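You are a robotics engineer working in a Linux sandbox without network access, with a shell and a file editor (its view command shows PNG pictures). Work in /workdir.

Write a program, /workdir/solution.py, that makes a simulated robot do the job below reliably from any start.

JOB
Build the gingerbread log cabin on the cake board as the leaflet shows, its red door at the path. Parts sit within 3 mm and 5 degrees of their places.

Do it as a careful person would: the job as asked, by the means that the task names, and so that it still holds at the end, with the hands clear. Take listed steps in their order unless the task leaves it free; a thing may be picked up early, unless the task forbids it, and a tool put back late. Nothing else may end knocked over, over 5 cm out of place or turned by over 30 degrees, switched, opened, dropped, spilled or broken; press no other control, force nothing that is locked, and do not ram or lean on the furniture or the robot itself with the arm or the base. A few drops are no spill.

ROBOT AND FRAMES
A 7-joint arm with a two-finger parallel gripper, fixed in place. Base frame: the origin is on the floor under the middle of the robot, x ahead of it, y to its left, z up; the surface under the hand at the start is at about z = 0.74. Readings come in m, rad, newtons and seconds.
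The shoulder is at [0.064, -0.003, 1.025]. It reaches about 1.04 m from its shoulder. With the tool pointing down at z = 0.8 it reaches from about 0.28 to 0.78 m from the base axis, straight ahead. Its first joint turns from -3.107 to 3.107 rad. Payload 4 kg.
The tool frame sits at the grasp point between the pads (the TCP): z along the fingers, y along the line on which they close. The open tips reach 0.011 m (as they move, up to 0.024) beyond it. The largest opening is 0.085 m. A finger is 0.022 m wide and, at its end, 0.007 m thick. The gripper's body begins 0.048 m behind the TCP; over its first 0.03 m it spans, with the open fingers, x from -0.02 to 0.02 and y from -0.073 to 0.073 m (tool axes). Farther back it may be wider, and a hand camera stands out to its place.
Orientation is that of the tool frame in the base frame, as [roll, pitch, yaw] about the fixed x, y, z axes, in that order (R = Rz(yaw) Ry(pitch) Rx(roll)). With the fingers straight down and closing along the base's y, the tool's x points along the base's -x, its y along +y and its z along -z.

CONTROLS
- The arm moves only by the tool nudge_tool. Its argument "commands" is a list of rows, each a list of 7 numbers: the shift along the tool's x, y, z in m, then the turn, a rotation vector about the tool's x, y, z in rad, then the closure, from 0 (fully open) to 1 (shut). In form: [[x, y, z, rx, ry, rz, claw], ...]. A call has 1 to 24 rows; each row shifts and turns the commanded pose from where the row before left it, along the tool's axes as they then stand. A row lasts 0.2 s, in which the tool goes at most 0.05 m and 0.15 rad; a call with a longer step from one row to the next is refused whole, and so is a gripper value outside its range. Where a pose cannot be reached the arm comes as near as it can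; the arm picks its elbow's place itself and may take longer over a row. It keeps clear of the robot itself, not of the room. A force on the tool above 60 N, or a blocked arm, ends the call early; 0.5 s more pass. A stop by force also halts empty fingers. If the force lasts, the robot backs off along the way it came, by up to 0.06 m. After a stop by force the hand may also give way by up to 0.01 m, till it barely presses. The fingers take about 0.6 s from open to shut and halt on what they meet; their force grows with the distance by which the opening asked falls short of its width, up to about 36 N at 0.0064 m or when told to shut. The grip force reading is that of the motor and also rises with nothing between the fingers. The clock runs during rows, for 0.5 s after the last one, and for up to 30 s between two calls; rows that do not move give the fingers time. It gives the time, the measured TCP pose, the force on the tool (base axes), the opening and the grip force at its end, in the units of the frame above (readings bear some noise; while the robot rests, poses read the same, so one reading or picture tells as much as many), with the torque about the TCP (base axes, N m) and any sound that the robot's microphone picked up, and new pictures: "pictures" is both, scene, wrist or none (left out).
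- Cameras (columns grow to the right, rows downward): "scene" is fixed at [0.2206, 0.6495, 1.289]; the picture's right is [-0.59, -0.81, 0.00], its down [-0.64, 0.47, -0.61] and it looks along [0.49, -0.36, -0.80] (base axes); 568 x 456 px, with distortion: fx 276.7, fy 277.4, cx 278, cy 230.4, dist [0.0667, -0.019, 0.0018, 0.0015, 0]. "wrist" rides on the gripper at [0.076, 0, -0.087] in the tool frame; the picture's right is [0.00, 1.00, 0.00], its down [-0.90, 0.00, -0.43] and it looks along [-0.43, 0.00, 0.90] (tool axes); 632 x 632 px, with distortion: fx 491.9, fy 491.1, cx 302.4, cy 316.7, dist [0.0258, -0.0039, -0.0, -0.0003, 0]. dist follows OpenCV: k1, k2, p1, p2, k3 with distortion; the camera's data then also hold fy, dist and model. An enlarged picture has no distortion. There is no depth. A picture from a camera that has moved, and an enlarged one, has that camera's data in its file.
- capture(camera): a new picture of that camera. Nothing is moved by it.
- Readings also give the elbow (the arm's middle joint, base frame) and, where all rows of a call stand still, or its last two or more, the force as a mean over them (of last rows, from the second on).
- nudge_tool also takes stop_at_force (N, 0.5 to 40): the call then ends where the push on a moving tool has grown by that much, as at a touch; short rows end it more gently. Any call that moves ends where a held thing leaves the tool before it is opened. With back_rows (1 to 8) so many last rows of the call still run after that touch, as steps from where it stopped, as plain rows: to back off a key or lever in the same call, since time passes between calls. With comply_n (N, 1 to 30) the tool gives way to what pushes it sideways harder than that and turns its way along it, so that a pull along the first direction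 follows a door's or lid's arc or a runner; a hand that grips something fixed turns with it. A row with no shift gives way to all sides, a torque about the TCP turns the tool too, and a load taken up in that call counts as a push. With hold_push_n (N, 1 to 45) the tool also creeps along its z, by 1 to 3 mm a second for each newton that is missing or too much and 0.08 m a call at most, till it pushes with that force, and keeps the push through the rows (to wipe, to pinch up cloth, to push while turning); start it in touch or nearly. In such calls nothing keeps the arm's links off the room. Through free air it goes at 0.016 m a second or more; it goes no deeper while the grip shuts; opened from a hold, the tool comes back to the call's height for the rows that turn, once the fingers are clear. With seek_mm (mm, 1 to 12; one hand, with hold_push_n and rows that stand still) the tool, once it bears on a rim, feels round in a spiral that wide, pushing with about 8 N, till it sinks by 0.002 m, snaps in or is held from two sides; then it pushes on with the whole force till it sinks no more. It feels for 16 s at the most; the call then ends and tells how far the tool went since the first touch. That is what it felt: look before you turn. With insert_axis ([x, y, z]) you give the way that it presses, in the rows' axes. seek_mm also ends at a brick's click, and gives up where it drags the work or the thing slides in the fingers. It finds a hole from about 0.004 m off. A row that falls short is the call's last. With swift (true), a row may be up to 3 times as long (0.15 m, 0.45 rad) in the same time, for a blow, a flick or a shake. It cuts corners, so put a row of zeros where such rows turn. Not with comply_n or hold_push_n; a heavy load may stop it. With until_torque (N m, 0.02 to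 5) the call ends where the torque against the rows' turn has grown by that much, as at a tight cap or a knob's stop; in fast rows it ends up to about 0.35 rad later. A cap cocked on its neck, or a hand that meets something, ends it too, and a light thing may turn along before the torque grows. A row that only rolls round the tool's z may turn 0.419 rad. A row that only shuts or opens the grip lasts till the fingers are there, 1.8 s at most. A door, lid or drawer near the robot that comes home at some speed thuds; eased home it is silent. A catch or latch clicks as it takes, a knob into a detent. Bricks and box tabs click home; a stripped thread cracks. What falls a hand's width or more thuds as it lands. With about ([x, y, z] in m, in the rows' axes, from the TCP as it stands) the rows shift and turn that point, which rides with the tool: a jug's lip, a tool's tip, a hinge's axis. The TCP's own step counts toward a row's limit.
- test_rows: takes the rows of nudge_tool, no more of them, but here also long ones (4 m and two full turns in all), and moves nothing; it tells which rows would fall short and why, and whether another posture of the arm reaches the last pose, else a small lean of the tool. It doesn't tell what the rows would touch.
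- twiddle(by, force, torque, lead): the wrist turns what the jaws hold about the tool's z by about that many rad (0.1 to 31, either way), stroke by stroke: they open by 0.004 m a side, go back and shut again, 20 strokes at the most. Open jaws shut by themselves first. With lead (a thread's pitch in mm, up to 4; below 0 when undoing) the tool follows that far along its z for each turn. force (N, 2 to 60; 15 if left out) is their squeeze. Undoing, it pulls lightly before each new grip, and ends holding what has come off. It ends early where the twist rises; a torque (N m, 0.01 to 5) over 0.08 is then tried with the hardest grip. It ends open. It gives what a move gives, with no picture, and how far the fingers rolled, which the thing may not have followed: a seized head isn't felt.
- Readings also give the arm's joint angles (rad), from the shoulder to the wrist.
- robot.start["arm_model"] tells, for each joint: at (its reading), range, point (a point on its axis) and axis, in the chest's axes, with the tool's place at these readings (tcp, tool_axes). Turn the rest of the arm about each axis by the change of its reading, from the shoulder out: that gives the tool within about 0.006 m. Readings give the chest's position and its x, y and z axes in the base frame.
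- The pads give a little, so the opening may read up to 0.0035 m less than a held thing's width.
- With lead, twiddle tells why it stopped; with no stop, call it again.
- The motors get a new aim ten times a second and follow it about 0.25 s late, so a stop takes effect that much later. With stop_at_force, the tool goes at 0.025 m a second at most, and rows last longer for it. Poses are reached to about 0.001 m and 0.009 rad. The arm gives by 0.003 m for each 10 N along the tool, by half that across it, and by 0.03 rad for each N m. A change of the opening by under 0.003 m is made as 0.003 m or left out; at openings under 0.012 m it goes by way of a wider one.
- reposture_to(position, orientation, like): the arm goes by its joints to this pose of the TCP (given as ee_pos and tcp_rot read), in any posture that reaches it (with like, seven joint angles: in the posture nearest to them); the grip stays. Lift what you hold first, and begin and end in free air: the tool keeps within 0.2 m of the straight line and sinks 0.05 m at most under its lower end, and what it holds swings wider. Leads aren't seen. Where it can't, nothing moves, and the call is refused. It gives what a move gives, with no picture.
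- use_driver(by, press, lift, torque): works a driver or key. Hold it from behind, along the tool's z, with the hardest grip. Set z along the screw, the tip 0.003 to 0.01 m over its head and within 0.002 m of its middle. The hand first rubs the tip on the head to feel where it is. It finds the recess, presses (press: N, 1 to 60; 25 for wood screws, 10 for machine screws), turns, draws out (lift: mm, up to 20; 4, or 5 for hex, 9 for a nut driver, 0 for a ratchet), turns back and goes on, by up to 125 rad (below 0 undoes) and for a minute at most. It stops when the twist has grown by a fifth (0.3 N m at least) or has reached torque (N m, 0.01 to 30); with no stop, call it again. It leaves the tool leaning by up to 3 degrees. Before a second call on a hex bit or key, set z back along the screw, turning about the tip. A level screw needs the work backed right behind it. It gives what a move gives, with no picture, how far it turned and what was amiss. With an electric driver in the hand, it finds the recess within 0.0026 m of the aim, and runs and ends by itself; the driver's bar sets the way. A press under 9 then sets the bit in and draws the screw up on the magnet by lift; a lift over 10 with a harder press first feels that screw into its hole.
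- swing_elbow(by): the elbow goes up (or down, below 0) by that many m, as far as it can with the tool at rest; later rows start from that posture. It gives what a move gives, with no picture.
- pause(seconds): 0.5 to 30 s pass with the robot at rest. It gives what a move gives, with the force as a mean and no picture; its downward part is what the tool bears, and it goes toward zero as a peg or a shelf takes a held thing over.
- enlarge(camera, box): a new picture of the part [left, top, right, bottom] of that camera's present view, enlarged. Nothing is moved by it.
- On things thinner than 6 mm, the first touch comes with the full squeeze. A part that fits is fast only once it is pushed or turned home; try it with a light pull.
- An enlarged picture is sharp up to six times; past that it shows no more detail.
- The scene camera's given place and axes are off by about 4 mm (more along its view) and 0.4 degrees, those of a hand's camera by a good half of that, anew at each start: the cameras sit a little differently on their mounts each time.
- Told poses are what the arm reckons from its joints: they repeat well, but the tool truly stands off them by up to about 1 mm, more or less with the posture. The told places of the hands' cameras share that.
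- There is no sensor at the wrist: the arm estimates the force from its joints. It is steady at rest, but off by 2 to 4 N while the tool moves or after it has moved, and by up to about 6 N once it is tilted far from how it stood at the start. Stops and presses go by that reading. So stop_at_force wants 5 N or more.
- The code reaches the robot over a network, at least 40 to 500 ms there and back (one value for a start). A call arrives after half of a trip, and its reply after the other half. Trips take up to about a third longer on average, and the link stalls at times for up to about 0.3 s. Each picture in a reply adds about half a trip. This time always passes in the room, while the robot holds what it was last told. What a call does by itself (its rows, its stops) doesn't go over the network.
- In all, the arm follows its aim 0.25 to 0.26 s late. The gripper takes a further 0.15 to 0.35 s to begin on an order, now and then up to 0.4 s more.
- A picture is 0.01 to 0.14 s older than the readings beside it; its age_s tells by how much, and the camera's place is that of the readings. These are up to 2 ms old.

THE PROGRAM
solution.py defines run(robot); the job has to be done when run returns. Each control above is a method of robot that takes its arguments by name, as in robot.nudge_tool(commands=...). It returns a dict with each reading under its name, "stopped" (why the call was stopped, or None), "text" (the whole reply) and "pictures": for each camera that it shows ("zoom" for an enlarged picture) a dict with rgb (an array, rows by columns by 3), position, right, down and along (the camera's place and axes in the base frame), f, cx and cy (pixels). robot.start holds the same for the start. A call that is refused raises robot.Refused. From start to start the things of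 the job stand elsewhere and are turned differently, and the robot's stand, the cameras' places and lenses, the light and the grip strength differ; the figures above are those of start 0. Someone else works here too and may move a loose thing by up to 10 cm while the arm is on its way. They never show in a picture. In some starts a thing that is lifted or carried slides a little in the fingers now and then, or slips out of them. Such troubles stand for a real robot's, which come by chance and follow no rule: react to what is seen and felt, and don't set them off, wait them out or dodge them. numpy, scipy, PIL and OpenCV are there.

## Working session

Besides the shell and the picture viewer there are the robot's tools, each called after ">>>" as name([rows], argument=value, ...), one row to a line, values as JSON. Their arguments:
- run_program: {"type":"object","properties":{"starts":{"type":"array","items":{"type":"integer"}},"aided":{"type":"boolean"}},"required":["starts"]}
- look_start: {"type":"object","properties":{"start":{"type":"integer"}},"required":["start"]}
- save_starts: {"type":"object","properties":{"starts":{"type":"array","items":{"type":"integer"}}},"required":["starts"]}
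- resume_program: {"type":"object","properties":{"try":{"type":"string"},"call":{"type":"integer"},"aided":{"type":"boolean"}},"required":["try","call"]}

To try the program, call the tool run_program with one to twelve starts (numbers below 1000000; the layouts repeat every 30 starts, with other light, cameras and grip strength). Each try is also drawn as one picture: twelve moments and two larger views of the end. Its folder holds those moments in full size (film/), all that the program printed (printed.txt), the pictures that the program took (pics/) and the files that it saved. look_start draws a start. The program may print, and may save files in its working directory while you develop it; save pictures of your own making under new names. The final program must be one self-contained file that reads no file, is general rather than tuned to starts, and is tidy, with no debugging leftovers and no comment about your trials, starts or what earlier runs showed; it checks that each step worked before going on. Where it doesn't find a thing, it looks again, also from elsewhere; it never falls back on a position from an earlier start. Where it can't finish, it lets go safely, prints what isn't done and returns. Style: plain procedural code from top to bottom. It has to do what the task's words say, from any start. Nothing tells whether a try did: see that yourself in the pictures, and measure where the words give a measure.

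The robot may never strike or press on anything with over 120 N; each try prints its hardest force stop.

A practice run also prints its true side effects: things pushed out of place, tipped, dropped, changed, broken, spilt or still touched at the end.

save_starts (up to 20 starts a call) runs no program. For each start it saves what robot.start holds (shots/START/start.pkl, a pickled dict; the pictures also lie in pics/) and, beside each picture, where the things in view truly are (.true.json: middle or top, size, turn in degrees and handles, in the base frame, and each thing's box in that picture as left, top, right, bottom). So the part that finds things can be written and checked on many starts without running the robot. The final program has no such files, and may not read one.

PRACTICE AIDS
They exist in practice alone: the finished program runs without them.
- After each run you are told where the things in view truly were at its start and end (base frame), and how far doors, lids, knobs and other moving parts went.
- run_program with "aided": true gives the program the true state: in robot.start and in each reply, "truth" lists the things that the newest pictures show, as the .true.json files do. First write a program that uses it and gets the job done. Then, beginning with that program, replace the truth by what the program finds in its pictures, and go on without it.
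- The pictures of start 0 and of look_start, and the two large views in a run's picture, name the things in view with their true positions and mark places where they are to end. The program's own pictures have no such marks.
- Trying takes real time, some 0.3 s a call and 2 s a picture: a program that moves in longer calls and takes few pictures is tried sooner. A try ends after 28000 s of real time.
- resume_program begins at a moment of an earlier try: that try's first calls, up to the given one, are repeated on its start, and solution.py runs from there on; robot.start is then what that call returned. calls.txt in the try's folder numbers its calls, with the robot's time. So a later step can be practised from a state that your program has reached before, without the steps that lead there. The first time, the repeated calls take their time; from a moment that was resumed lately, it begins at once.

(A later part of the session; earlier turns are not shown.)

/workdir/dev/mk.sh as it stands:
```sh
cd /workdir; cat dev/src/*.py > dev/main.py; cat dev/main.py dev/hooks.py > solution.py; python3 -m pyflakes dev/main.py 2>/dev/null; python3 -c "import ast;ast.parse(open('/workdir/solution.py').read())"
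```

```bash
cd /workdir; cat dev/src/h_handle.py dev/src/i_run.py; cat dev/drops.py dev/hooks.py dev/mkdrop.sh dev/t31.py
```

```text
# ---------------------------------------------------------------- planning a grip

SQUEEZE = 0.004
GIVE = 0.0005  # the arm yields outward by this much as it presses down
HOVER = 0.09
DETOUR = 3
MOST_MOVES = 5


def grips(kind, quarter):
    """Ways to take a part, as (cost, tool pose in the part's frame on closing, the same once held, width, opening).

    The roof is held by its chimney. A log is held by its faces from the top, or from so many quarter turns round it.
    Leaning about the line between the pads costs little. A log that is otherwise out of reach is taken off its
    middle, or with the pads askew, so that it turns into them as they close.
    """
    width, lowest = (0.023, 0.063) if kind == "roof" else (0.028, -0.003) if quarter % 2 else (0.013, -0.008)
    around = frame(turn=(quarter * np.pi / 2, 0, 0))
    shifts = (0, -0.016, 0.016) + (-0.03, 0.03) * (kind != "short")
    best_pitch, sides, stances = 25, (0, 90, 180, 270), [(0, 0, 0)]
    if kind != "roof":
        best_pitch, sides, stances = 45 * (quarter % 2), (0, 180), [(0, 0, shift) for shift in shifts]
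    if kind != "roof" and quarter == 0:
        stances += list(itertools.product((0, -8, 8, -16, 16, -24, 24, -30, 30), (0, -15, 15, -30, 30), (0,)))[1:]
    for (roll, slew, shift), side, pitch, play in itertools.product(stances, sides, range(-25, 61, 5), (16, 11, 7)):
        lean = frame(turn=(0, 0, side * DEG)) @ frame(turn=(0, -pitch * DEG, 0)) @ DOWNWARD @ frame((0, 0, -fingertip(width)))
        height = lowest + 0.011 * abs(np.sin(pitch * DEG))
        askew = frame((shift, 0, height + 0.012 * abs(np.sin(roll * DEG))), (roll * DEG, 0, slew * DEG))
        cost = abs(pitch - best_pitch) / (40 if pitch > 0 else 15) + 0.5 * (side % 180 > 0) + (16 - play) ** 2 / 150
        cost += (2 + abs(roll) / 8 + abs(slew) / 12) * bool(roll or slew) + abs(shift) / 0.01
        opening = width + MM * round(play + 20 * (abs(np.sin(roll * DEG)) + abs(np.sin(slew * DEG))))
        yield cost, around @ askew @ lean, around @ frame((shift, 0, height)) @ lean, width, opening


def approach(pose, distance):
    """Poses along the fingers' line, from so far back to the pose itself."""
    return [drawn_in(pose @ frame((0, 0, -back))) for back in np.linspace(distance, 0, 7)[:-1]] + [pose]


def trouble_at(job, poses, points, things):
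    """A cost for taking the hand through these poses; infinite if it cannot go there."""
    effort = max(map(strain, poses))
    if effort > 1 or poses[-1][2, 2] > -0.45:
        return np.inf
    gap = clearance(points, poses, things)
    if gap < 0.003 or moved(poses[-1], points)[:, 2].min() < job.height + 0.002:
        return np.inf
    return effort ** 2 + 100 * max(0, 0.012 - gap) + 60 * overhang(job, points, poses)


def best_placing(job, kind, grip, goals, things, points):
    """The cost and pose of the best of the goals for a part held so, turned either way and tipped if need be."""
    best = (np.inf, None)
    for goal, turn, tip in itertools.product(goals, (0, np.pi), (0, -1.5, 1.5, -3, 3)):
        pose = goal @ frame(turn=turn * (goal[2, :3] if abs(goal[2, 0]) < 0.5 else UP)) @ frame(turn=(tip * DEG, 0, 0))
        tool = pose @ inv(grip)
        if abs(tip) < best[0] and strain(tool) <= 1 and (kind != "roof" or abs(tip) < 2):
            cost = abs(tip) + trouble_at(job, [raised(tool, 0.04), raised(tool, 0.02), tool], points, things)
            best = min(best, (cost, pose), key=lambda option: option[0])
    return best


def best_grip(job, part, goals, quarter, ignoring=()):
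    """The best way to take a part so that it can be put at one of the goals; its cost is infinite if there is none."""
    kind, things, bulk = part["kind"], obstacles(job, [part, *ignoring]), cloud(BULK[part["kind"]])
    placings = {}
    best = {"cost": np.inf, "part": part, "goals": goals, "final": False}
    for cost, closing, held, width, opening in sorted(grips(kind, quarter), key=lambda grip: grip[0]):
        tool = part["pose"] @ closing
        if cost >= best["cost"] or strain(tool) > 1:
            continue
        cost += trouble_at(job, approach(tool, HOVER), hand_cloud(opening), things)
        if cost >= best["cost"]:
            continue
        if not np.allclose(closing, held) and clearance(bulk, [tool @ inv(held)], things) < 0.004:
            continue
        if held.tobytes() not in placings:
            placings[held.tobytes()] = best_placing(job, kind, inv(held), goals, things, hand_cloud(width + 0.012))[0]
        cost += placings[held.tobytes()]
        if cost < best["cost"]:
            best.update(cost=cost, closing=closing, held=held, width=width, opening=opening)
    return best


def clear_places(job, part, stance, yaws, farthest, kept_clear=()):
    """Poses on the table within reach, nearest first, in which the part has this stance and is clear of everything."""
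    table, half_length, half_depth = table_frame(job)
    corners, points = np.vstack(BULK[part["kind"]]), cloud(BULK[part["kind"]])
    things = obstacles(job, [part]) + bounds(kept_clear)
    rest = job.height - moved(stance, corners)[:, 2].min()
    options = []
    for x, y, yaw in itertools.product(np.arange(-half_length, half_length, 0.025),
                                       np.arange(-half_depth, half_depth, 0.025), yaws):
        if np.all(np.abs(moved(level(x, y, 0, yaw) @ stance, corners))[:, :2] < (half_length - 0.03, half_depth - 0.02)):
            pose = level(*moved(table, (x, y, 0))[:2], rest, yaw_of(table) + yaw) @ stance
            if 0.42 < norm(pose[:2, 3] - SHOULDER[:2]) < farthest:
                options.append(pose)
    options.sort(key=lambda pose: norm(pose[:2, 3] - part["pose"][:2, 3]))
    return (pose for pose in options if clearance(points, [pose], things) > 0.018)


def free_places(job, part, quarter=0, farthest=0.71, kept_clear=()):
    """Some places on the table where the part can stand upright, or lie turned over by so many quarter turns."""
    stance = frame(turn=(-quarter * np.pi / 2, 0, 0))
    places = clear_places(job, part, stance, np.arange(0, 180, 30) * DEG, farthest, kept_clear)
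    return list(itertools.islice(places, 24))


def end_places(job, log):
    """Some places on the table where a log can stand on end, to be taken by its faces from there."""
    things, points = obstacles(job, [log]), hand_cloud(0.03)
    leaning = frame(turn=(0, -55 * DEG, 0)) @ DOWNWARD @ frame((0, 0, -fingertip(0.013)))
    places = clear_places(job, log, frame(turn=(0, np.pi / 2, 0)), np.arange(0, 360, 30) * DEG, 0.7)
    handy = [pose for pose in places if strain(pose @ leaning) < 0.6
             and min(strain(pose @ frame(turn=(side * np.pi / 2, 0, 0)) @ leaning) for side in (-1, 1)) < 0.6]
    handy = [pose for pose in handy if trouble_at(job, approach(pose @ leaning, HOVER), points, things) < 0.5]
    return handy[::len(handy) // 40 + 1]


def hand_room(job, way):
    """A solid over the part of the table that the hand needs for taking a part this way."""
    points = np.vstack([moved(pose, hand_cloud(way["opening"])) for pose in approach(way["part"]["pose"] @ way["closing"], HOVER)])
    points = points[points[:, 2] < job.height + 0.1]
    return np.vstack([points, points * (1, 1, 0) + job.height * UP])


# ---------------------------------------------------------------- picking and placing

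def set_opening(job, opening):
    job.opening = opening
    move(job, [job.aim] * 3)


def holding(job):
    """Whether the fingers still stand at the width of the part that they took."""
    return job.held is not None and job.reading["grip_width"] > job.held["width"] - 0.002


def check_grip(job):
    if not holding(job):
        raise RuntimeError(f"the {job.held['kind']} part has left the fingers")


def pick(job, way):
    """Takes a part from the table and lifts it, after making sure that it is still where it was seen."""
    part, job.opening = way["part"], 0.06
    view = travel(job, approach(part["pose"] @ way["closing"], HOVER)[0], True)
    refit_parts(job, view)
    good, bad = agreement([view], placed(part["pose"], BROWN[part["kind"]]), scenery(job, part) + trim_of(part), 0.0015)
    if good < 1.5 * bad + 40 or changes(job, view) > 2e-4:
        raise RuntimeError(f"things round the {part['kind']} part are not where they were")
    poses = approach(part["pose"] @ way["closing"], HOVER)
    if clearance(hand_cloud(way["opening"]), poses, obstacles(job, [part])) < 0.001:
        raise RuntimeError(f"there is no room for the fingers at the {part['kind']} part")
    job.opening = way["opening"]
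    move(job, glide(job.aim, poses[0]) + [poses[0]] * 3 + poses[1:4])
    view = move(job, poses[4:], True, stop_at_force=10)
    fitted, good, bad = fit_part([view], part, scenery(job, part), 0.004, 0.1 * ON_TABLE)
    if good < 1.5 * bad + 40:
        raise RuntimeError(f"the {part['kind']} part is not between the fingers")
    set_opening(job, way["width"] - SQUEEZE)
    if not -0.003 < job.reading["grip_width"] - way["width"] < 0.004:
        raise RuntimeError(f"the fingers have not closed on the {part['kind']} part")
    off = inv(job.tool) @ fitted["pose"] @ way["closing"]
    grip = frame(off[:3, 3] * (1, 0, 1), turn_of(off) * (0, 1, 0)) @ inv(way["held"])
    job.held = {"kind": part["kind"], "taken": grip, "grip": grip, "width": job.reading["grip_width"], "from": fitted["pose"]}
    job.parts = [other for other in job.parts if other is not part]
    move(job, [raised(job.aim, rise) for rise in (0.002, 0.006, 0.012, 0.02, 0.03, 0.042)])
    check_grip(job)


def measure_grip(job, view):
    """Finds how the held part sits in the fingers, where it may have slid down or swung since it was taken."""
    held, tool = job.held, view["tool"]
    pads = level(*moved(tool, (0, 0, 0.012)), yaw_of(tool))
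    squashed = np.diag([1, 0.995 - 0.0014 * job.reading["finger_force"], 1, 1])
    shape = placed(inv(pads) @ tool @ squashed @ held["taken"], BROWN[held["kind"]])
    rolls = (0, -2.5, 2.5) if held["kind"] == "roof" else (0,)
    spread = [0.001, 0.001, 0.004, 0.02 * (held["kind"] == "roof"), 0.012, 0.004]
    best = (-np.inf, None, 0, 0)
    for shift, swing, drop, roll in itertools.product((0, -0.006, 0.006), (0, -7, 7, -15, 15), (0.002, 0.009), rolls):
        guess = pads @ frame((shift, 0, -drop), (roll * DEG, swing * DEG, 0))
        others = scenery(job, held) + trim_of({**held, "pose": guess @ inv(pads) @ tool @ held["taken"]})
        pose = fit([view], shape, guess, spread, others, 0.004)[0]
        good, bad = agreement([view], placed(pose, shape), others, 0.0006)
        best = max(best, (good - bad - abs(swing) - abs(shift) / MM, pose, good, bad), key=lambda option: option[0])
        if good > 5 * bad + 40:
            break
    _, pose, good, bad = best
    if good < 1.5 * bad + 30:
        raise RuntimeError(f"the {held['kind']} part cannot be made out in the fingers")
    held["grip"] = inv(tool) @ pose @ inv(pads) @ tool @ held["taken"]


def placing(job, goals):
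    """The pose that the held part is to take, out of those goals."""
    held = job.held
    pose = best_placing(job, held["kind"], held["grip"], goals, obstacles(job), hand_cloud(held["width"] + 0.012))[1]
    if pose is None:
        raise RuntimeError(f"the {held['kind']} part cannot be put down as it is held")
    return pose


def lower(job, tool, start, end, force=10):
    """Lowers the hand between two heights above a pose and eases off; returns how far above it the hand then stands."""
    heights = [*np.linspace(start, end, int((start - end) / 0.002) + 2)[1:], end, *np.arange(end, -0.002, 0.004), -0.002]
    follow(job, [raised(tool, height) for height in heights], stop_at_force=force)
    check_grip(job)
    return job.tool[2, 3] - tool[2, 3]


def release(job):
    """Opens the fingers a little and draws them clear."""
    set_opening(job, job.held["width"] + 0.012)
    job.held = None
    move(job, [raised(job.aim, rise) for rise in (0.004, 0.012, 0.022, 0.034)])


def set_down(job, places):
    """Stands the held part on the table at one of these places."""
    pose = placing(job, places)
    tool = pose @ inv(job.held["grip"])
    travel(job, raised(tool, 0.042))
    if lower(job, tool, 0.042, -0.002) > 0.016:
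        raise RuntimeError(f"something is in the way of the {job.held['kind']} part")
    part = {"kind": job.held["kind"], "pose": level(*pose[:3, 3], 0) @ frame(turn=turn_of(pose))}
    release(job)
    job.parts.append(part)


def sight_cabin(job, view):
    """Corrects the board's place from a close view, which must show the cabin as planned."""
    others = scenery(job, job.board)
    board = fit([view], cabin_shape(job), job.board, [0.004, 0.004, 0.0007, 0.002, 0.002, 0.02], others, 0.005)[0]
    good, bad = agreement([view], placed(board, cabin_shape(job)), others)
    if good < 2 * bad + 50:
        raise RuntimeError("the cabin does not stand as expected")
    job.board = level(*board[:2, 3], job.board[2, 3], yaw_of(board))
    return board


def sighting_pose(job, tool):
    """Where to look from before lowering to a pose: above the cabin, with no gingerbread behind the held part's end."""
    kind, grip = job.held["kind"], job.held["grip"]
    above = raised(frame((job.board - tool @ grip)[:3, 3] * (1, 1, 0)) @ tool, 0.04)
    toward_camera = heading(yaw_of(tool))
    if kind == "roof":
        return frame(-0.075 * toward_camera) @ above
    corners = moved(grip, BULK[kind][0])
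    rays = np.vstack([np.linspace(end, end + 1.2 * (end - CAMERA[:3, 3]), 60) for end in corners[corners[:, 0] > 0]])
    things = bounds(gingerbread(job))
    options = [(shift, drawn_in(frame(shift * toward_camera) @ above)) for shift in np.arange(-0.035, 0.04, 0.004)]
    return max(options, key=lambda o: min(clearance(rays, [o[1]], things), 0.008) - 0.03 * abs(o[0] + 0.005)
               - max(strain(o[1]) - 1, 0))[1]


def seat(job):
    """Lowers the held part into its notches, aiming from a view that shows both it and the cabin."""
    kind, slot = PLAN[job.built]
    for nudge in (0, 0, 0.0015, -0.0015):
        goal = inv(job.board) @ placing(job, [job.board @ slot])
        tool = job.board @ goal @ inv(job.held["grip"])
        toward_camera = heading(yaw_of(tool))
        view = travel(job, sighting_pose(job, tool), True)
        check_grip(job)
        measure_grip(job, view)
        tool = drawn_in(frame(nudge * toward_camera) @ sight_cabin(job, view) @ goal @ inv(job.held["grip"]), GIVE)
        move(job, glide(job.aim, raised(tool, 0.032), 0.015) + [raised(tool, 0.024), raised(tool, 0.018)] + [raised(tool, 0.018)] * 2)
        check_grip(job)
        height = lower(job, tool, 0.018, -0.002)
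        if 0.002 < height < 0.009:
            # The notches are snug at their mouths.
            height = lower(job, tool, job.aim[2, 3] - tool[2, 3], -0.013, 20)
        if height < 0.003:
            return
        move(job, [raised(job.aim, rise) for rise in (0.005, 0.012, 0.02, 0.03)])
    raise RuntimeError(f"the {kind} part does not go into its notches")


def cheapest(ways):
    return min(ways, key=lambda way: way["cost"])


def with_detour(way, more=0):
    return {**way, "cost": way["cost"] + DETOUR + more}


def upper_side(part):
    """How many quarter turns round a log its uppermost side is; 0 for one on end and for the roof."""
    up = part["pose"][2, :3]
    return int(np.sign(-up[1])) % 4 if part["kind"] != "roof" and abs(up[1]) > max(abs(up[2]), 0.5) else 0


def way_on(job, part, ignoring=()):
    """The best next move for a part: into its place, else to a handier spot. A log on its side is stood on end first."""
    quarter = upper_side(part)
    if quarter:
        way = best_grip(job, part, end_places(job, part), quarter, ignoring)
    elif part["pose"][2, 2] > 0.7:
        way = {**best_grip(job, part, [job.board @ PLAN[job.built][1]], 0, ignoring), "final": True}
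    else:
        way = {"cost": np.inf}
    if way["cost"] > DETOUR:
        way = cheapest([way, with_detour(best_grip(job, part, free_places(job, part, quarter), quarter, ignoring))])
    return way


def next_move(job):
    """The easiest way on with the next part of the plan, which may be to put another part out of its way."""
    kind = PLAN[job.built][0]
    candidates = [part for part in job.parts if part["kind"] == kind]
    if not candidates:
        raise RuntimeError(f"no {kind} part is in sight")
    way = cheapest(way_on(job, part) for part in candidates)
    for part, other in itertools.product(candidates, job.parts):
        if way["cost"] > 2 * DETOUR and other is not part and norm(other["pose"][:2, 3] - part["pose"][:2, 3]) < 0.22:
            then, quarter = way_on(job, part, [other]), upper_side(other)
            if then["cost"] + DETOUR < way["cost"]:
                places = free_places(job, other, quarter, 0.85, [hand_room(job, then)])
                way = cheapest([way, with_detour(best_grip(job, other, places, quarter), then["cost"])])
    if np.isinf(way["cost"]):
        raise RuntimeError(f"the {kind} part is out of reach")
    return way


def build_on(job):
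    """Puts the next part of the plan in its place, first moving it or others as need be, and checks that it sits."""
    for _ in range(MOST_MOVES):
        way = next_move(job)
        pick(job, way)
        if way["final"]:
            break
        set_down(job, way["goals"])
    else:
        raise RuntimeError("moving the parts about leads nowhere")
    seat(job)
    release(job)
    job.opening = 0.06
    view = move(job, approach(job.aim, 0.07)[::-1], True)
    if not check_seated(job, [view]) and not check_seated(job, look_round(job, cabin_top(job))):
        raise RuntimeError(f"the {way['part']['kind']} part does not sit in its place")


# ---------------------------------------------------------------- the job

SURVEY_HEIGHTS = (0.56, 0.5, 0.6, 0.53, 0.46)


def free_hand(job):
    """Stands what the hand still holds on the table, else on whatever is below it, and lifts the hand clear."""
    if holding(job):
        try:
            move(job, [raised(job.aim, rise) for rise in (0.005, 0.012, 0.02)])
            set_down(job, free_places(job, {"kind": job.held["kind"], "pose": job.held["from"]}))
        except RuntimeError as trouble:
            print(f"Putting the part down here: {trouble}.")
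    if holding(job):
        follow(job, [raised(job.aim, -depth) for depth in np.arange(0, job.aim[2, 3] - job.height, 0.004)],
               stop_at_force=8)
    job.held, job.opening = None, max(job.opening, job.reading["grip_width"] + 0.008)
    rise = max(0, job.height + 0.17 - job.aim[2, 3])
    move(job, [job.aim] * 4 + [raised(job.aim, share * rise) for share in np.linspace(0, 1, 9) ** 2])


def run(robot):
    start = tool_pose(robot.start)
    job = types.SimpleNamespace(robot=robot, reading=robot.start, tool=start, aim=start, opening=FULL_OPENING,
                                mount=told_mount(robot.start), calibrated=False, height=0.74,
                                table=None, leaflet=None, board=None, parts=[], held=None, built=0)
    setbacks = [0] * len(PLAN)
    while job.built < len(PLAN) and setbacks[job.built] < len(SURVEY_HEIGHTS):
        try:
            free_hand(job)
            survey(job, SURVEY_HEIGHTS[setbacks[job.built]])
            while job.built < len(PLAN):
                build_on(job)
        except (RuntimeError, robot.Refused) as trouble:
            print(f"Looking again: {trouble}.")
            setbacks[min(job.built, len(PLAN) - 1)] += 1
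    try:
        free_hand(job)
    except (RuntimeError, robot.Refused) as trouble:
        print(f"The hand may not be clear: {trouble}.")
    if job.built < len(PLAN):
        print("Not done; still to be built on:", ", ".join(kind for kind, _ in PLAN[job.built:]))
    else:
        print("The cabin is built.")

# ======== forced drops, for practice
_sight = sighting_pose
_DR = {"done": set(), "rng": None}
def sighting_pose(job, tool):
    pose = _sight(job, tool)
    if _DR["rng"] is None:
        _DR["rng"] = np.random.default_rng(int(abs(job.robot.start["ee_pos"][0]) * 1e4) + _SEED)
        _DR["at"] = set(_DR["rng"].choice(_WHICH, _COUNT, replace=False))
    rng = _DR["rng"]
    if job.built in _DR["at"] and job.built not in _DR["done"]:
        _DR["done"].add(job.built)
        poses = route(job, pose)
        mode = rng.choice(_MODES)
        if mode == "flat":
            poses = [job.aim] + glide(job.aim, frame((0, 0, 0.01)) @ job.aim @ frame(turn=(0.45 * rng.choice([-1, 1]), 0, 0)))
        elif mode == "late":
            poses = poses[:max(1, len(poses) - rng.integers(0, 6))]
        else:
            poses = poses[:max(1, rng.integers(0, len(poses)))]
        move(job, poses)
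        _log("FORCED DROP", mode, job.held["kind"], (job.tool @ job.held["grip"])[:3, 3] * 1000)
        job.opening = job.held["width"] + 0.02
        move(job, [job.aim] * 4)
        check_grip(job)
    return pose


# ======== development hooks
import pickle as _pk, time as _tm, functools as _ft, traceback as _tb
_LOG = open(globals().get("_LOGNAME", "log.txt"), "w", buffering=1)
_ST = {"n": 0, "pics": 0, "t0": _tm.time(), "job": None}
np.set_printoptions(precision=1, suppress=True, linewidth=200)
def _log(*a): print(f"[{_ST['n']:3d}/p{_ST['pics']:2d} {_tm.time()-_ST['t0']:4.0f}s]", *a, file=_LOG)
def _d(T): return f"{T[:3,3]*1000}mm {turn_of(T)/DEG}deg"
class _Rec:
    def __init__(s, robot):
        s.r, s.start, s.Refused = robot, robot.start, robot.Refused
        s.f = open("rec.pkl", "wb") if not globals().get("_REPLAY") else None
        s.save("start", {}, robot.start)
    def save(s, name, kw, res):
        if s.f:
            r = dict(res); r["pictures"] = {k: {a: b for a, b in p.items() if a != "rgb"} for k, p in res.get("pictures", {}).items()}
            _pk.dump((name, kw, r), s.f); s.f.flush()
    def __getattr__(s, name):
        def call(**kw):
            res = getattr(s.r, name)(**kw); _ST["n"] += 1; s.save(name, kw, res)
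            if "wrist" in res.get("pictures", {}): _ST["pics"] += 1
            if res.get("truth") and _ST["job"] is not None and _ST["job"].held is not None: _ST["truth"] = res["truth"]
            if res.get("stopped"): _log("STOPPED", res["stopped"].split(";")[0].replace("the force on the tool changed by as much as was asked", "force"), res.get("contact_force"), res.get("grip_width"), res.get("ee_pos"))
            if "sound" in res.get("text", "") or "hear" in res.get("text", ""): _log("SOUND", [l for l in res["text"].splitlines() if "sound" in l or "hear" in l])
            j = res.get("joint angles")
            if j and (abs(j[2]) > 0.9 or abs(j[4]) > 2.1): _log("joints", j)
            return res
        return call
def _wrap(name, before=None, after=None):
    f = globals().get(name)
    if f is None: return
    @_ft.wraps(f)
    def g(*a, **k):
        m = before(*a, **k) if before else None
        try: r = f(*a, **k)
        except RuntimeError as e:
            if not getattr(e, "_seen", 0): e._seen = 1; _log("RAISED in", name, ":", e)
            raise
        if after: after(m, r, *a, **k)
        return r
    globals()[name] = g
_AG = []
_wrap("agreement", after=lambda m, r, *a, **k: _AG.append(f"{r[0]}/{r[1]}"))
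def _ag(n=1):
    s = " ".join(_AG[-n:]); _AG.clear(); return s
def _setjob(job, *a, **k): _ST["job"] = job
_wrap("survey", _setjob, lambda m, r, job, *a: _log("survey built", job.built, "; ".join(f"{p['kind']} {p['pose'][:2,3]*1000} {yaw_of(p['pose'])/DEG:.0f}" + ("" if p['pose'][2,2] > .99 else f" z{p['pose'][2,3]*1000:.0f} up{p['pose'][2,:3]}") for p in job.parts)))
_wrap("study_cabin", after=lambda m, r, job: _log("study", len(r), "views board", _d(job.board), "mount", _d(inv(CAMERA) @ job.mount), _ag()))
def _way(m, w, job):
    h = w["held"]
    _log("== next", job.built, w["part"]["kind"], "final" if w["final"] else "MOVE", f"cost {w['cost']:.1f} pitch {np.degrees(np.arccos(np.clip(-h[2,2],-1,1)))*np.sign(h[2,0]+1e-9):.0f} skew {turn_of(w['closing']@inv(h))/DEG} open {w['opening']*1000:.0f}")
_wrap("next_move", after=_way)
_wrap("changes", after=lambda m, r, *a: _log(f"  changes {r*1e6:.0f} mm2", _ag()))
_wrap("pick", lambda job, w: w["part"]["pose"].copy(), lambda m, r, job, w: _log("  picked: moved", (job.held["from"]-m)[:3,3]*1000, "off plan", _d(job.held["grip"] @ inv(inv(w["held"]))), "width", job.held["width"], job.reading["grip_width"], "force", job.reading["finger_force"], job.reading["contact_force"], _ag()))
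def _true(job):
    t = _ST.pop("truth", None)
    if not t: return ""
    t = t["things"] if isinstance(t, dict) else t
    P = job.tool @ job.held["grip"]; c = moved(P, (0, 0, 0.0445 * (job.held["kind"] == "roof")))
    th = min(t, key=lambda x: norm(np.array(x["centre"]) - c))
    return f"TRUE {P[:3,:3].T @ (np.array(th['centre']) - c) * 1000} tilt {th['tilt']}"
_wrap("measure_grip", lambda job, v: job.held["taken"].copy(), lambda m, r, job, v: _log("  in hand", _d(inv(m) @ job.held["grip"]), _ag(3), _true(job)))
_wrap("sight_cabin", lambda job, v: job.board.copy(), lambda m, r, job, v: _log("  cabin", _d(inv(m) @ r), _ag()))
_wrap("fit_part", after=lambda m, r, *a: _ST.update(fit=r[0]))
_wrap("check_seated", lambda job, v: job.board @ PLAN[job.built][1], lambda m, r, job, v: _log("  seated" if r else "  UNSEATED", _d(inv(m) @ _ST["fit"]["pose"]), _ag(), len(v)))
_wrap("find_stray", lambda job, *a: len(job.parts), lambda m, r, job, v, k: _log("STRAY", k, _d(job.parts[-1]["pose"]) if len(job.parts) > m else "none", _ag(8)))
_wrap("raise_elbow", lambda job: list(job.reading["joint angles"]), lambda m, r, job: m != list(job.reading["joint angles"]) and _log("elbow", m[:3], job.reading["joint angles"][:3], (job.tool - job.aim)[:3,3]*1000))
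_wrap("lower", after=lambda m, r, job, tool, *a: _log(f"  lowered to {r*1000:.1f}", "off", (job.tool - tool)[:2,3]*1000, "force", job.reading["contact_force"], job.reading["joint angles"]))
for _n in ("move", "travel", "seat", "set_down", "sweep_table", "build_on"): _wrap(_n)
_run = run
def run(robot):
    try: _run(_Rec(robot))
    except Exception:
        _log(_tb.format_exc()); raise
    _log("end")
# mkdrop.sh SEED WHICH COUNT MODES
cd /workdir; sh dev/mk.sh; echo "_SEED, _WHICH, _COUNT, _MODES = $1, $2, $3, $4" >> solution.py; cat dev/drops.py >> solution.py
import sys,time; sys.path.insert(0,'/workdir/dev')
from ih import *
np.set_printoptions(precision=1,suppress=True,linewidth=220)
ims=[]
for a in sys.argv[1:]:
    run,k=a.split(':'); k=int(k)
    job,(views,kind,spots)=state(run,'likely_poses',k)
    for v in views: v['tool']=v['camera']@inv(job.mount); place_view(job,v)
    t=time.time(); P=likely_poses(job,views,kind,spots); dt=time.time()-t
    tr=job.truth; tr=tr['things'] if isinstance(tr,dict) else tr
    def rep(p):
        c=moved(p,(0,0,.0445*(kind=='roof'))); th=min([x for x in tr if (kind=='roof')==('roof' in x['name'])] or tr,key=lambda x:norm(np.array(x['centre'])-c))
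        return f"{(c-th['centre'])*1000} tilt {np.degrees(np.arccos(abs(p[2,2]))):.0f}/{th['tilt']} yaw {np.degrees(yaw_of(p))%180:.0f}/{th['yaw']%180:.0f}"
    s=f"{a} {kind} {len(views)}v {dt:.1f}s {rep(P[0])}"; p=P[0]
    if len(spots)==1:
        rolls = (0,) if kind == "roof" else (0, -25, 25, 90)
        f=[fit_part(views,{'kind':kind,'pose':p@frame(turn=(r*DEG,0,0))},scenery(job),.005,ANY_WAY) for p in P[:2] for r in rolls]
        f=max(f,key=lambda f:f[1]-f[2]); p=f[0]['pose']; s+=f" -> {rep(p)} {f[1]}/{f[2]}"
        ims+=[draw(v,placed(p,BROWN[kind]),scenery(job)) for v in views[:2]]
    print(s)
if ims: sheet(ims,4,330,'dev/a.png')
```

```bash
cd /workdir; sh dev/mk.sh; cat dev/ih.py | head -70; ls runs/018_start30/ | head -20; for r in 30 32 33 35 36 37 38; do (python3 dev/t31.py 018_start$r:0 018_start$r:1 > /tmp/t31_$r.txt 2>&1 &) ; done; sleep 60; cat /tmp/t31_*.txt; nproc
```

```text
"""collects (job, view) at each measure_grip call of the given runs, by replaying their own code"""
import sys; sys.path.insert(0,'/workdir/dev')
from replay import *
import copy
def slim(x):
    if isinstance(x,list): return [slim(y) for y in x]
    if isinstance(x,dict) and 'rgb' in x: return {'VIEW':x['state'],'camera':x['camera']}
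    return x
def fat(x,job):
    if isinstance(x,list): return [fat(y,job) for y in x]
    if isinstance(x,dict) and 'VIEW' in x:
        st=x['VIEW']; j=types.SimpleNamespace(**st); j.reading={'grip_width':st['width'],'pictures':{'wrist':{**st['pic'],'rgb':cv2.imread(st['pic']['file'])[...,::-1].copy()}}}
        v=M.read_view(j); v['camera']=x['camera']; v['k']=st['pic']['k']; return v
    return x
def state(run,fn,k):
    d=pickle.load(open(f'/workdir/runs/{run}/{fn}.pkl','rb'))[k]; job=types.SimpleNamespace(**d); return job,fat(d['args'],job)
def collect(run,fns):
    out={fn:[] for fn in fns}; G={'_REPLAY':1,'_LOGNAME':'/dev/null','__name__':'x'}
    exec(compile(open(f'{run}/solution.py').read(),'solution','exec'),G)
    rv=G['read_view']
    def read_view(job):
        v=rv(job); v['k']=job.reading['pictures']['wrist']['k']; v['state']=dict(tool=job.tool,mount=job.mount,calibrated=job.calibrated,table=job.table,width=job.reading['grip_width'],pic={k:x for k,x in job.reading['pictures']['wrist'].items() if k!='rgb'}); return v
    def g(fn,f,job,*a,**kw):
        d={k:v for k,v in vars(job).items() if k!='robot'}; d['reading']={k:v for k,v in job.reading.items() if k!='pictures'}; pic=job.reading['pictures'].get('wrist',{}); d['file']=pic.get('file'); d['pic']={k:v for k,v in pic.items() if k!='rgb'}
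        d['name']=f"{run[5:]}/p{pic.get('k')}"; d['truth']=job.reading.get('truth'); d['args']=[slim(x) for x in a]; out[fn].append(copy.deepcopy(d)); return f(job,*a,**kw)
    import functools
    for fn in fns: G[fn]=functools.partial(g,fn,G[fn])
    G['read_view']=read_view
    try: G['run'](Fake(run))
    except (End,RuntimeError): pass
    return out
def restore(d):
    job=types.SimpleNamespace(**copy.deepcopy(d)); job.reading['pictures']={'wrist':{**d['pic'],'rgb':cv2.imread(d['file'])[...,::-1].copy()}}
    return job,M.read_view(job)
if __name__=='__main__':
    for run in sys.argv[2:]:
        for fn,o in collect(run,sys.argv[1].split(',')).items(): pickle.dump(o,open(f'{run}/{fn}.pkl','wb'))
calls.txt
film
film.png
likely_poses.pkl
log.txt
lower.pkl
pics
printed.txt
rec.pkl
sight_cabin.pkl
solution.py
study_cabin.pkl
018_start30:0 window 8v 6.4s [ 0.9 -2.4  1.5] tilt 4/0 yaw 140/140
018_start30:1 window 3v 2.7s [-0.3 -0.6  2. ] tilt 4/0 yaw 141/140 -> [ 0.2 -0.9  0.2] tilt 1/0 yaw 140/140 464/39
018_start32:0 plain 8v 5.3s [-0.5  1.2 -0.3] tilt 1/0 yaw 128/128
018_start32:1 plain 3v 3.8s [-0.5  1.   0.8] tilt 1/0 yaw 128/128 -> [-0.4  1.1  0.2] tilt 0/0 yaw 128/128 721/0
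018_start33:0 door 8v 5.2s [-0.6  0.3  4.2] tilt 19/16 yaw 160/159
018_start33:1 door 3v 2.7s [ 0.2 -0.4  1.3] tilt 19/16 yaw 160/159 -> [-0.6  0.4  0.8] tilt 16/16 yaw 159/159 639/22
018_start35:0 short 8v 4.7s [ 0.2 -0.   4.1] tilt 4/0 yaw 50/50
018_start35:1 short 3v 3.9s [0.1 0.3 3.2] tilt 3/0 yaw 50/50 -> [-0.2  0.1  1.5] tilt 0/0 yaw 50/50 447/5
018_start36:0 door 8v 6.6s [-0.4 -1.2  0.6] tilt 3/0 yaw 154/154
018_start36:1 door 3v 1.8s [-1.7 -0.5  1.6] tilt 5/0 yaw 154/154 -> [-1.3 -0.9 -0.1] tilt 0/0 yaw 154/154 562/3
018_start37:0 short 8v 9.0s [ 0.2 -0.8 -0.7] tilt 64/90 yaw 77/77
018_start37:1 short 3v 1.5s [ 0.5 -0.1  0.9] tilt 50/90 yaw 79/77 -> [ 0.1 -0.1  1.7] tilt 71/90 yaw 77/77 597/44
018_start38:0 short 8v 6.0s [-0.4 -1.3  2.1] tilt 9/6 yaw 48/48
018_start38:1 short 3v 3.4s [-0.5 -1.4  2.7] tilt 6/6 yaw 48/48 -> [-0.1 -0.8 -0.3] tilt 6/6 yaw 48/48 336/1
2
```

```bash
cd /workdir; for r in 39 40 42 44 45 46 47 48; do echo "== $r"; grep -n -A12 "FORCED" runs/025_start$r/log.txt | cut -c1-190 | head -14; done
```

```text
== 39
55:[ 96/p36  123s] FORCED DROP late roof [494.8 214.5 834.4]
56-[ 98/p37  126s] RAISED in measure_grip : the roof part cannot be made out in the fingers
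57-[102/p37  129s]   lowered to -2.8 off [-0.1 -0.1] force [-1.2, 0.7, 1.4] [0.529, 1.012, 0.571, 1.101, -0.216, 0.922, -0.911]
58-[106/p37  131s] elbow [0.524, 0.918, 0.588] [0.391, 0.883, 0.26] [-0.3 -0.1 -0.2]
59-[118/p45  146s] study 3 views board [525.2 280.9 752.7]mm [  -0.    -0.  -131.8]deg mount [ 0.2 -1.6  1.1]mm [ 0.1 -0.  -0. ]deg 1851/320
60-[118/p45  151s]   UNSEATED [ 3.6 -0.4 -1.3]mm [0.  1.4 1.5]deg 55/598 3
61-[119/p45  154s] elbow [0.262, 0.707, -0.588] [0.449, 0.646, -0.223] [ 0.5  0.6 -0.2]
62-[122/p46  156s] elbow [0.838, 0.52, 0.627] [0.731, 0.496, 0.454] [ 0.2  0.7 -0.1]
63-[124/p48  161s] STRAY roof none 114/247 119/234
64-[124/p48  161s] survey built 6 
65-[124/p48  161s] RAISED in next_move : no roof part is in sight
66-[133/p54  174s] study 3 views board [525.3 281.  752.8]mm [  -0.    -0.  -131.8]deg mount [ 0.2 -1.8  1.1]mm [ 0.1 -0.  -0. ]deg 1874/327
67-[133/p54  178s]   UNSEATED [ 3.5 -0.4 -1.6]mm [0.  1.8 1.6]deg 50/587 3
== 40
58:[102/p36  125s] FORCED DROP late roof [600.4 235.8 832.6]
59-[103/p36  126s] joints [-0.08, 1.154, -1.084, 0.77, 0.513, 1.651, 1.763]
60-[104/p36  126s] elbow [-0.08, 1.154, -1.084] [0.199, 0.967, -0.026] [-0.1 -0.1  0. ]
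61-[105/p37  128s] RAISED in measure_grip : the roof part cannot be made out in the fingers
62-[107/p37  130s] joints [0.827, 0.902, 0.956, 1.445, -0.656, 0.759, -0.237]
63-[108/p37  131s] joints [0.789, 1.126, 1.114, 1.065, -0.66, 1.098, -0.749]
64-[109/p37  132s] joints [0.791, 1.175, 1.077, 1.105, -0.684, 1.014, -0.75]
65-[110/p37  132s] joints [0.791, 1.175, 1.077, 1.105, -0.684, 1.014, -0.75]
66-[110/p37  132s]   lowered to -1.2 off [0.  0.4] force [-1.1, -3.1, -0.3] [0.791, 1.175, 1.077, 1.105, -0.684, 1.014, -0.75]
67-[111/p37  132s] joints [0.791, 1.175, 1.077, 1.105, -0.684, 1.014, -0.75]
68-[112/p37  133s] joints [0.787, 1.129, 1.091, 1.077, -0.651, 1.072, -0.754]
69-[113/p37  134s] joints [0.782, 1.079, 1.131, 1.018, -0.634, 1.168, -0.75]
70-[114/p37  134s] elbow [0.782, 1.079, 1.131] [0.515, 0.904, 0.339] [-0.1  0.1  0.2]
== 42
53:[ 99/p36  126s] FORCED DROP any roof [590.2 185.5 829.8]
54-[101/p36  128s] elbow [1.012, 0.653, 0.731] [0.84, 0.595, 0.438] [ 0.4  0.2 -0.1]
55-[102/p37  130s] RAISED in measure_grip : the roof part cannot be made out in the fingers
56-[106/p37  133s]   lowered to -1.4 off [0.  0.8] force [1.4, 2.2, 1.6] [0.504, 0.934, 0.428, 1.257, 0.058, 0.777, -1.098]
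57-[121/p45  150s] study 3 views board [565.6 221.1 752.7]mm [  0.   0. -31.]deg mount [-0.9  1.7  2.6]mm [ 0.  -0.1 -0. ]deg 1216/1277
58-[121/p45  155s]   UNSEATED [-1.5 -0.4  1.7]mm [0.1 0.8 0.6]deg 93/656 3
59-[122/p45  159s] elbow [0.157, 0.707, -0.543] [0.405, 0.644, -0.063] [0.3 0.2 0.3]
60-[125/p46  162s] elbow [0.639, 0.836, 0.738] [0.387, 0.764, 0.176] [ 0.3  0.  -0.5]
61-[127/p48  165s] STRAY roof none 230/344 222/350
62-[127/p48  165s] survey built 6 
63-[127/p48  165s] RAISED in next_move : no roof part is in sight
64-[129/p48  167s] elbow [0.108, 0.829, -0.55] [0.258, 0.775, -0.206] [-0.2  0.3 -0.4]
65-[137/p54  179s] study 3 views board [565.6 220.9 752.6]mm [  0.    0.  -31.1]deg mount [-0.9  1.6  2.6]mm [ 0.  -0.2 -0. ]deg 1195/1306
== 44
56:[103/p38  128s] FORCED DROP any roof [704.1 105.1 825.7]
57-[105/p39  133s] RAISED in measure_grip : the roof part cannot be made out in the fingers
58-[109/p39  137s]   lowered to -1.2 off [ 0.1 -0.4] force [-0.3, -0.1, 0.7] [0.304, 0.953, 0.19, 1.155, 0.283, 0.815, -1.162]
59-[124/p47  153s] study 3 views board [581.7 187.7 753. ]mm [  0.   0. -60.]deg mount [ 0.8 -1.6  0.3]mm [ 0.5 -0.1 -0.2]deg 1830/293
60-[124/p47  154s] survey built 6 roof [717.3 117.9] 148
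61-[124/p47  154s] == next 6 roof final cost 0.0 pitch 25 skew [-0.  0. -0.] open 39
62-[125/p47  154s] elbow [0.106, 0.712, -0.513] [0.157, 0.695, -0.41] [-0.2  0.  -0.9]
63-[127/p48  156s] RAISED in pick : things round the roof part are not where they were
64-[136/p54  167s] study 3 views board [581.9 187.7 753. ]mm [  0.   0. -60.]deg mount [ 0.8 -1.6  0.3]mm [ 0.5 -0.1 -0.1]deg 1900/268
65-[136/p54  169s] survey built 6 roof [717.8 118.1] 149
66-[136/p54  169s] == next 6 roof final cost 0.0 pitch 25 skew [-0.  0. -0.] open 39
67-[137/p54  170s] elbow [0.068, 0.733, -0.607] [0.25, 0.668, -0.234] [-0.1 -0.   0.1]
68-[139/p55  172s] RAISED in pick : things round the roof part are not where they were
== 45
51:[100/p37  127s] FORCED DROP late roof [611.4 285.8 832.7]
52-[102/p37  128s] elbow [1.021, 0.883, 0.705] [0.929, 0.841, 0.487] [-0.  -0.   0.3]
53-[103/p38  132s] RAISED in measure_grip : the roof part cannot be made out in the fingers
54-[105/p38  133s] elbow [1.045, 0.838, 0.501] [0.962, 0.819, 0.305] [ 0.2 -0.1 -0.4]
55-[108/p38  135s]   lowered to -1.3 off [-0.2 -0. ] force [0.2, -0.3, 1.8] [0.482, 0.986, 0.278, 1.093, 0.209, 0.897, -1.25]
56-[123/p46  152s] RAISED in study_cabin : what stands on the board is not as planned
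57-[132/p52  165s] RAISED in study_cabin : what stands on the board is not as planned
58-[145/p60  180s] RAISED in study_cabin : what stands on the board is not as planned
59-[158/p68  196s] RAISED in study_cabin : what stands on the board is not as planned
60-[159/p68  197s] end
== 46
52:[ 99/p36  125s] FORCED DROP late roof [579.  288.6 831.9]
53-[101/p36  126s] elbow [1.096, 0.834, 0.716] [0.848, 0.763, 0.201] [0.1 0.4 0.3]
54-[102/p37  128s] RAISED in measure_grip : the roof part cannot be made out in the fingers
55-[106/p37  131s]   lowered to -0.8 off [-0.  -0.4] force [0.7, 1.2, 1.9] [0.304, 0.976, 0.171, 1.114, 0.311, 0.84, -1.189]
56-[121/p45  148s] study 3 views board [611.2 248.4 751. ]mm [  0.    0.  -47.9]deg mount [ 1.6  3.1 -1.5]mm [-0.1 -0.1 -0. ]deg 1955/309
57-[121/p45  156s]   UNSEATED [-1.6 -0.7 -1.9]mm [ 0.  -0.6  1.9]deg 30/656 3
58-[125/p48  164s] STRAY roof none 68/626 43/637
59-[125/p48  164s] survey built 6 
60-[125/p48  164s] RAISED in next_move : no roof part is in sight
61-[134/p54  178s] study 3 views board [611.2 248.3 751.2]mm [  0.    0.  -47.9]deg mount [ 1.7  2.9 -1.6]mm [-0.1 -0.1 -0. ]deg 1938/304
62-[134/p54  184s]   UNSEATED [-1.6 -1.5 -2.7]mm [ 0.  -0.1  1.2]deg 17/657 3
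63-[135/p54  186s] elbow [0.232, 0.84, -0.524] [0.436, 0.784, -0.03] [ 0.2 -0.   0. ]
64-[138/p55  188s] elbow [1.141, 0.805, 0.618] [0.969, 0.764, 0.251] [ 0.8 -0.6  0.3]
== 47
56:[104/p41  130s] FORCED DROP late roof [477.7 356.4 833.7]
57-[105/p41  131s] joints [1.513, 0.89, 1.094, 1.408, -0.368, 1.129, -1.196]
58-[106/p41  132s] elbow [1.513, 0.89, 1.094] [1.061, 0.682, 0.169] [-0.   0.1 -0. ]
59-[107/p42  136s] RAISED in measure_grip : the roof part cannot be made out in the fingers
60-[111/p42  139s]   lowered to -1.9 off [ 0.3 -0.5] force [0.5, -0.2, 0.4] [0.527, 0.853, 0.211, 1.391, 0.358, 0.771, -1.428]
61-[126/p50  157s] study 3 views board [515.1 321.7 754.1]mm [  0.   0. -45.]deg mount [ 1.5  0.5 -0.1]mm [ 0.2 -0.1 -0. ]deg 1155/954
62-[126/p50  160s]   UNSEATED [-0.5  0.6 -0.9]mm [ 0.4 -1.5 -0.3]deg 85/590 3
63-[127/p50  165s] elbow [0.342, 0.738, -0.597] [0.517, 0.677, -0.236] [0.1 0.6 0.6]
64-[130/p51  167s] elbow [0.951, 0.679, 0.525] [0.897, 0.665, 0.424] [0.2 0.2 0.7]
65-[132/p53  171s] STRAY roof none 58/468 82/440
66-[132/p53  171s] survey built 6 
67-[132/p53  171s] RAISED in next_move : no roof part is in sight
68-[141/p59  184s] study 3 views board [514.9 321.6 754.2]mm [  0.    0.  -44.9]deg mount [ 1.6  0.6 -0.1]mm [ 0.2 -0.  -0. ]deg 1122/991
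== 48
58:[115/p40  140s] FORCED DROP late roof [546.1 249.9 833.6]
59-[117/p40  141s] elbow [-0.04, 0.867, -0.6] [0.105, 0.806, -0.271] [-0.4  0.3  0. ]
60-[118/p41  146s] RAISED in measure_grip : the roof part cannot be made out in the fingers
61-[120/p41  148s] joints [0.902, 0.981, 1.016, 1.361, -0.525, 0.915, -0.78]
62-[121/p41  149s] joints [0.892, 1.035, 0.972, 1.396, -0.557, 0.829, -0.778]
63-[122/p41  149s] joints [0.892, 1.033, 0.972, 1.396, -0.557, 0.829, -0.778]
64-[122/p41  149s]   lowered to -0.7 off [-0.1  0.3] force [0.5, 0.1, 1.2] [0.892, 1.033, 0.972, 1.396, -0.557, 0.829, -0.778]
65-[123/p41  149s] joints [0.892, 1.038, 0.976, 1.388, -0.552, 0.84, -0.784]
66-[124/p41  149s] joints [0.904, 0.995, 1.012, 1.365, -0.531, 0.902, -0.778]
67-[125/p41  150s] joints [0.906, 0.932, 1.042, 1.312, -0.482, 0.997, -0.785]
68-[126/p41  151s] elbow [0.906, 0.932, 1.042] [0.63, 0.77, 0.414] [ 0.4 -0.3  0.2]
69-[138/p49  167s] study 3 views board [501.3 310.4 752.5]mm [  0.    0.  -52.4]deg mount [-2.2  2.7  1.3]mm [ 0.1 -0.1 -0. ]deg 1342/723
70-[138/p49  171s]   UNSEATED [-0.  -0.2  0.7]mm [0.1 0.3 0.2]deg 66/629 3
```

```bash
cd /workdir; cat dev/ends.py; python3 dev/ends.py 025_start39 025_start40 025_start42 025_start44 025_start45 025_start46 025_start47 025_start48
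```

```text
import sys,cv2,glob,numpy as np
ims=[]
for r in sys.argv[1:]:
    f=sorted(glob.glob(f'/workdir/runs/{r}/pics/*wrist.png'))[-2]; im=cv2.resize(cv2.imread(f),(400,400)); cv2.putText(im,r,(5,20),0,.6,(255,255,0),2); ims.append(im)
while len(ims)%3: ims.append(ims[0]*0)
cv2.imwrite('/workdir/dev/a.png',np.vstack([np.hstack(ims[i:i+3]) for i in range(0,len(ims),3)]))
```

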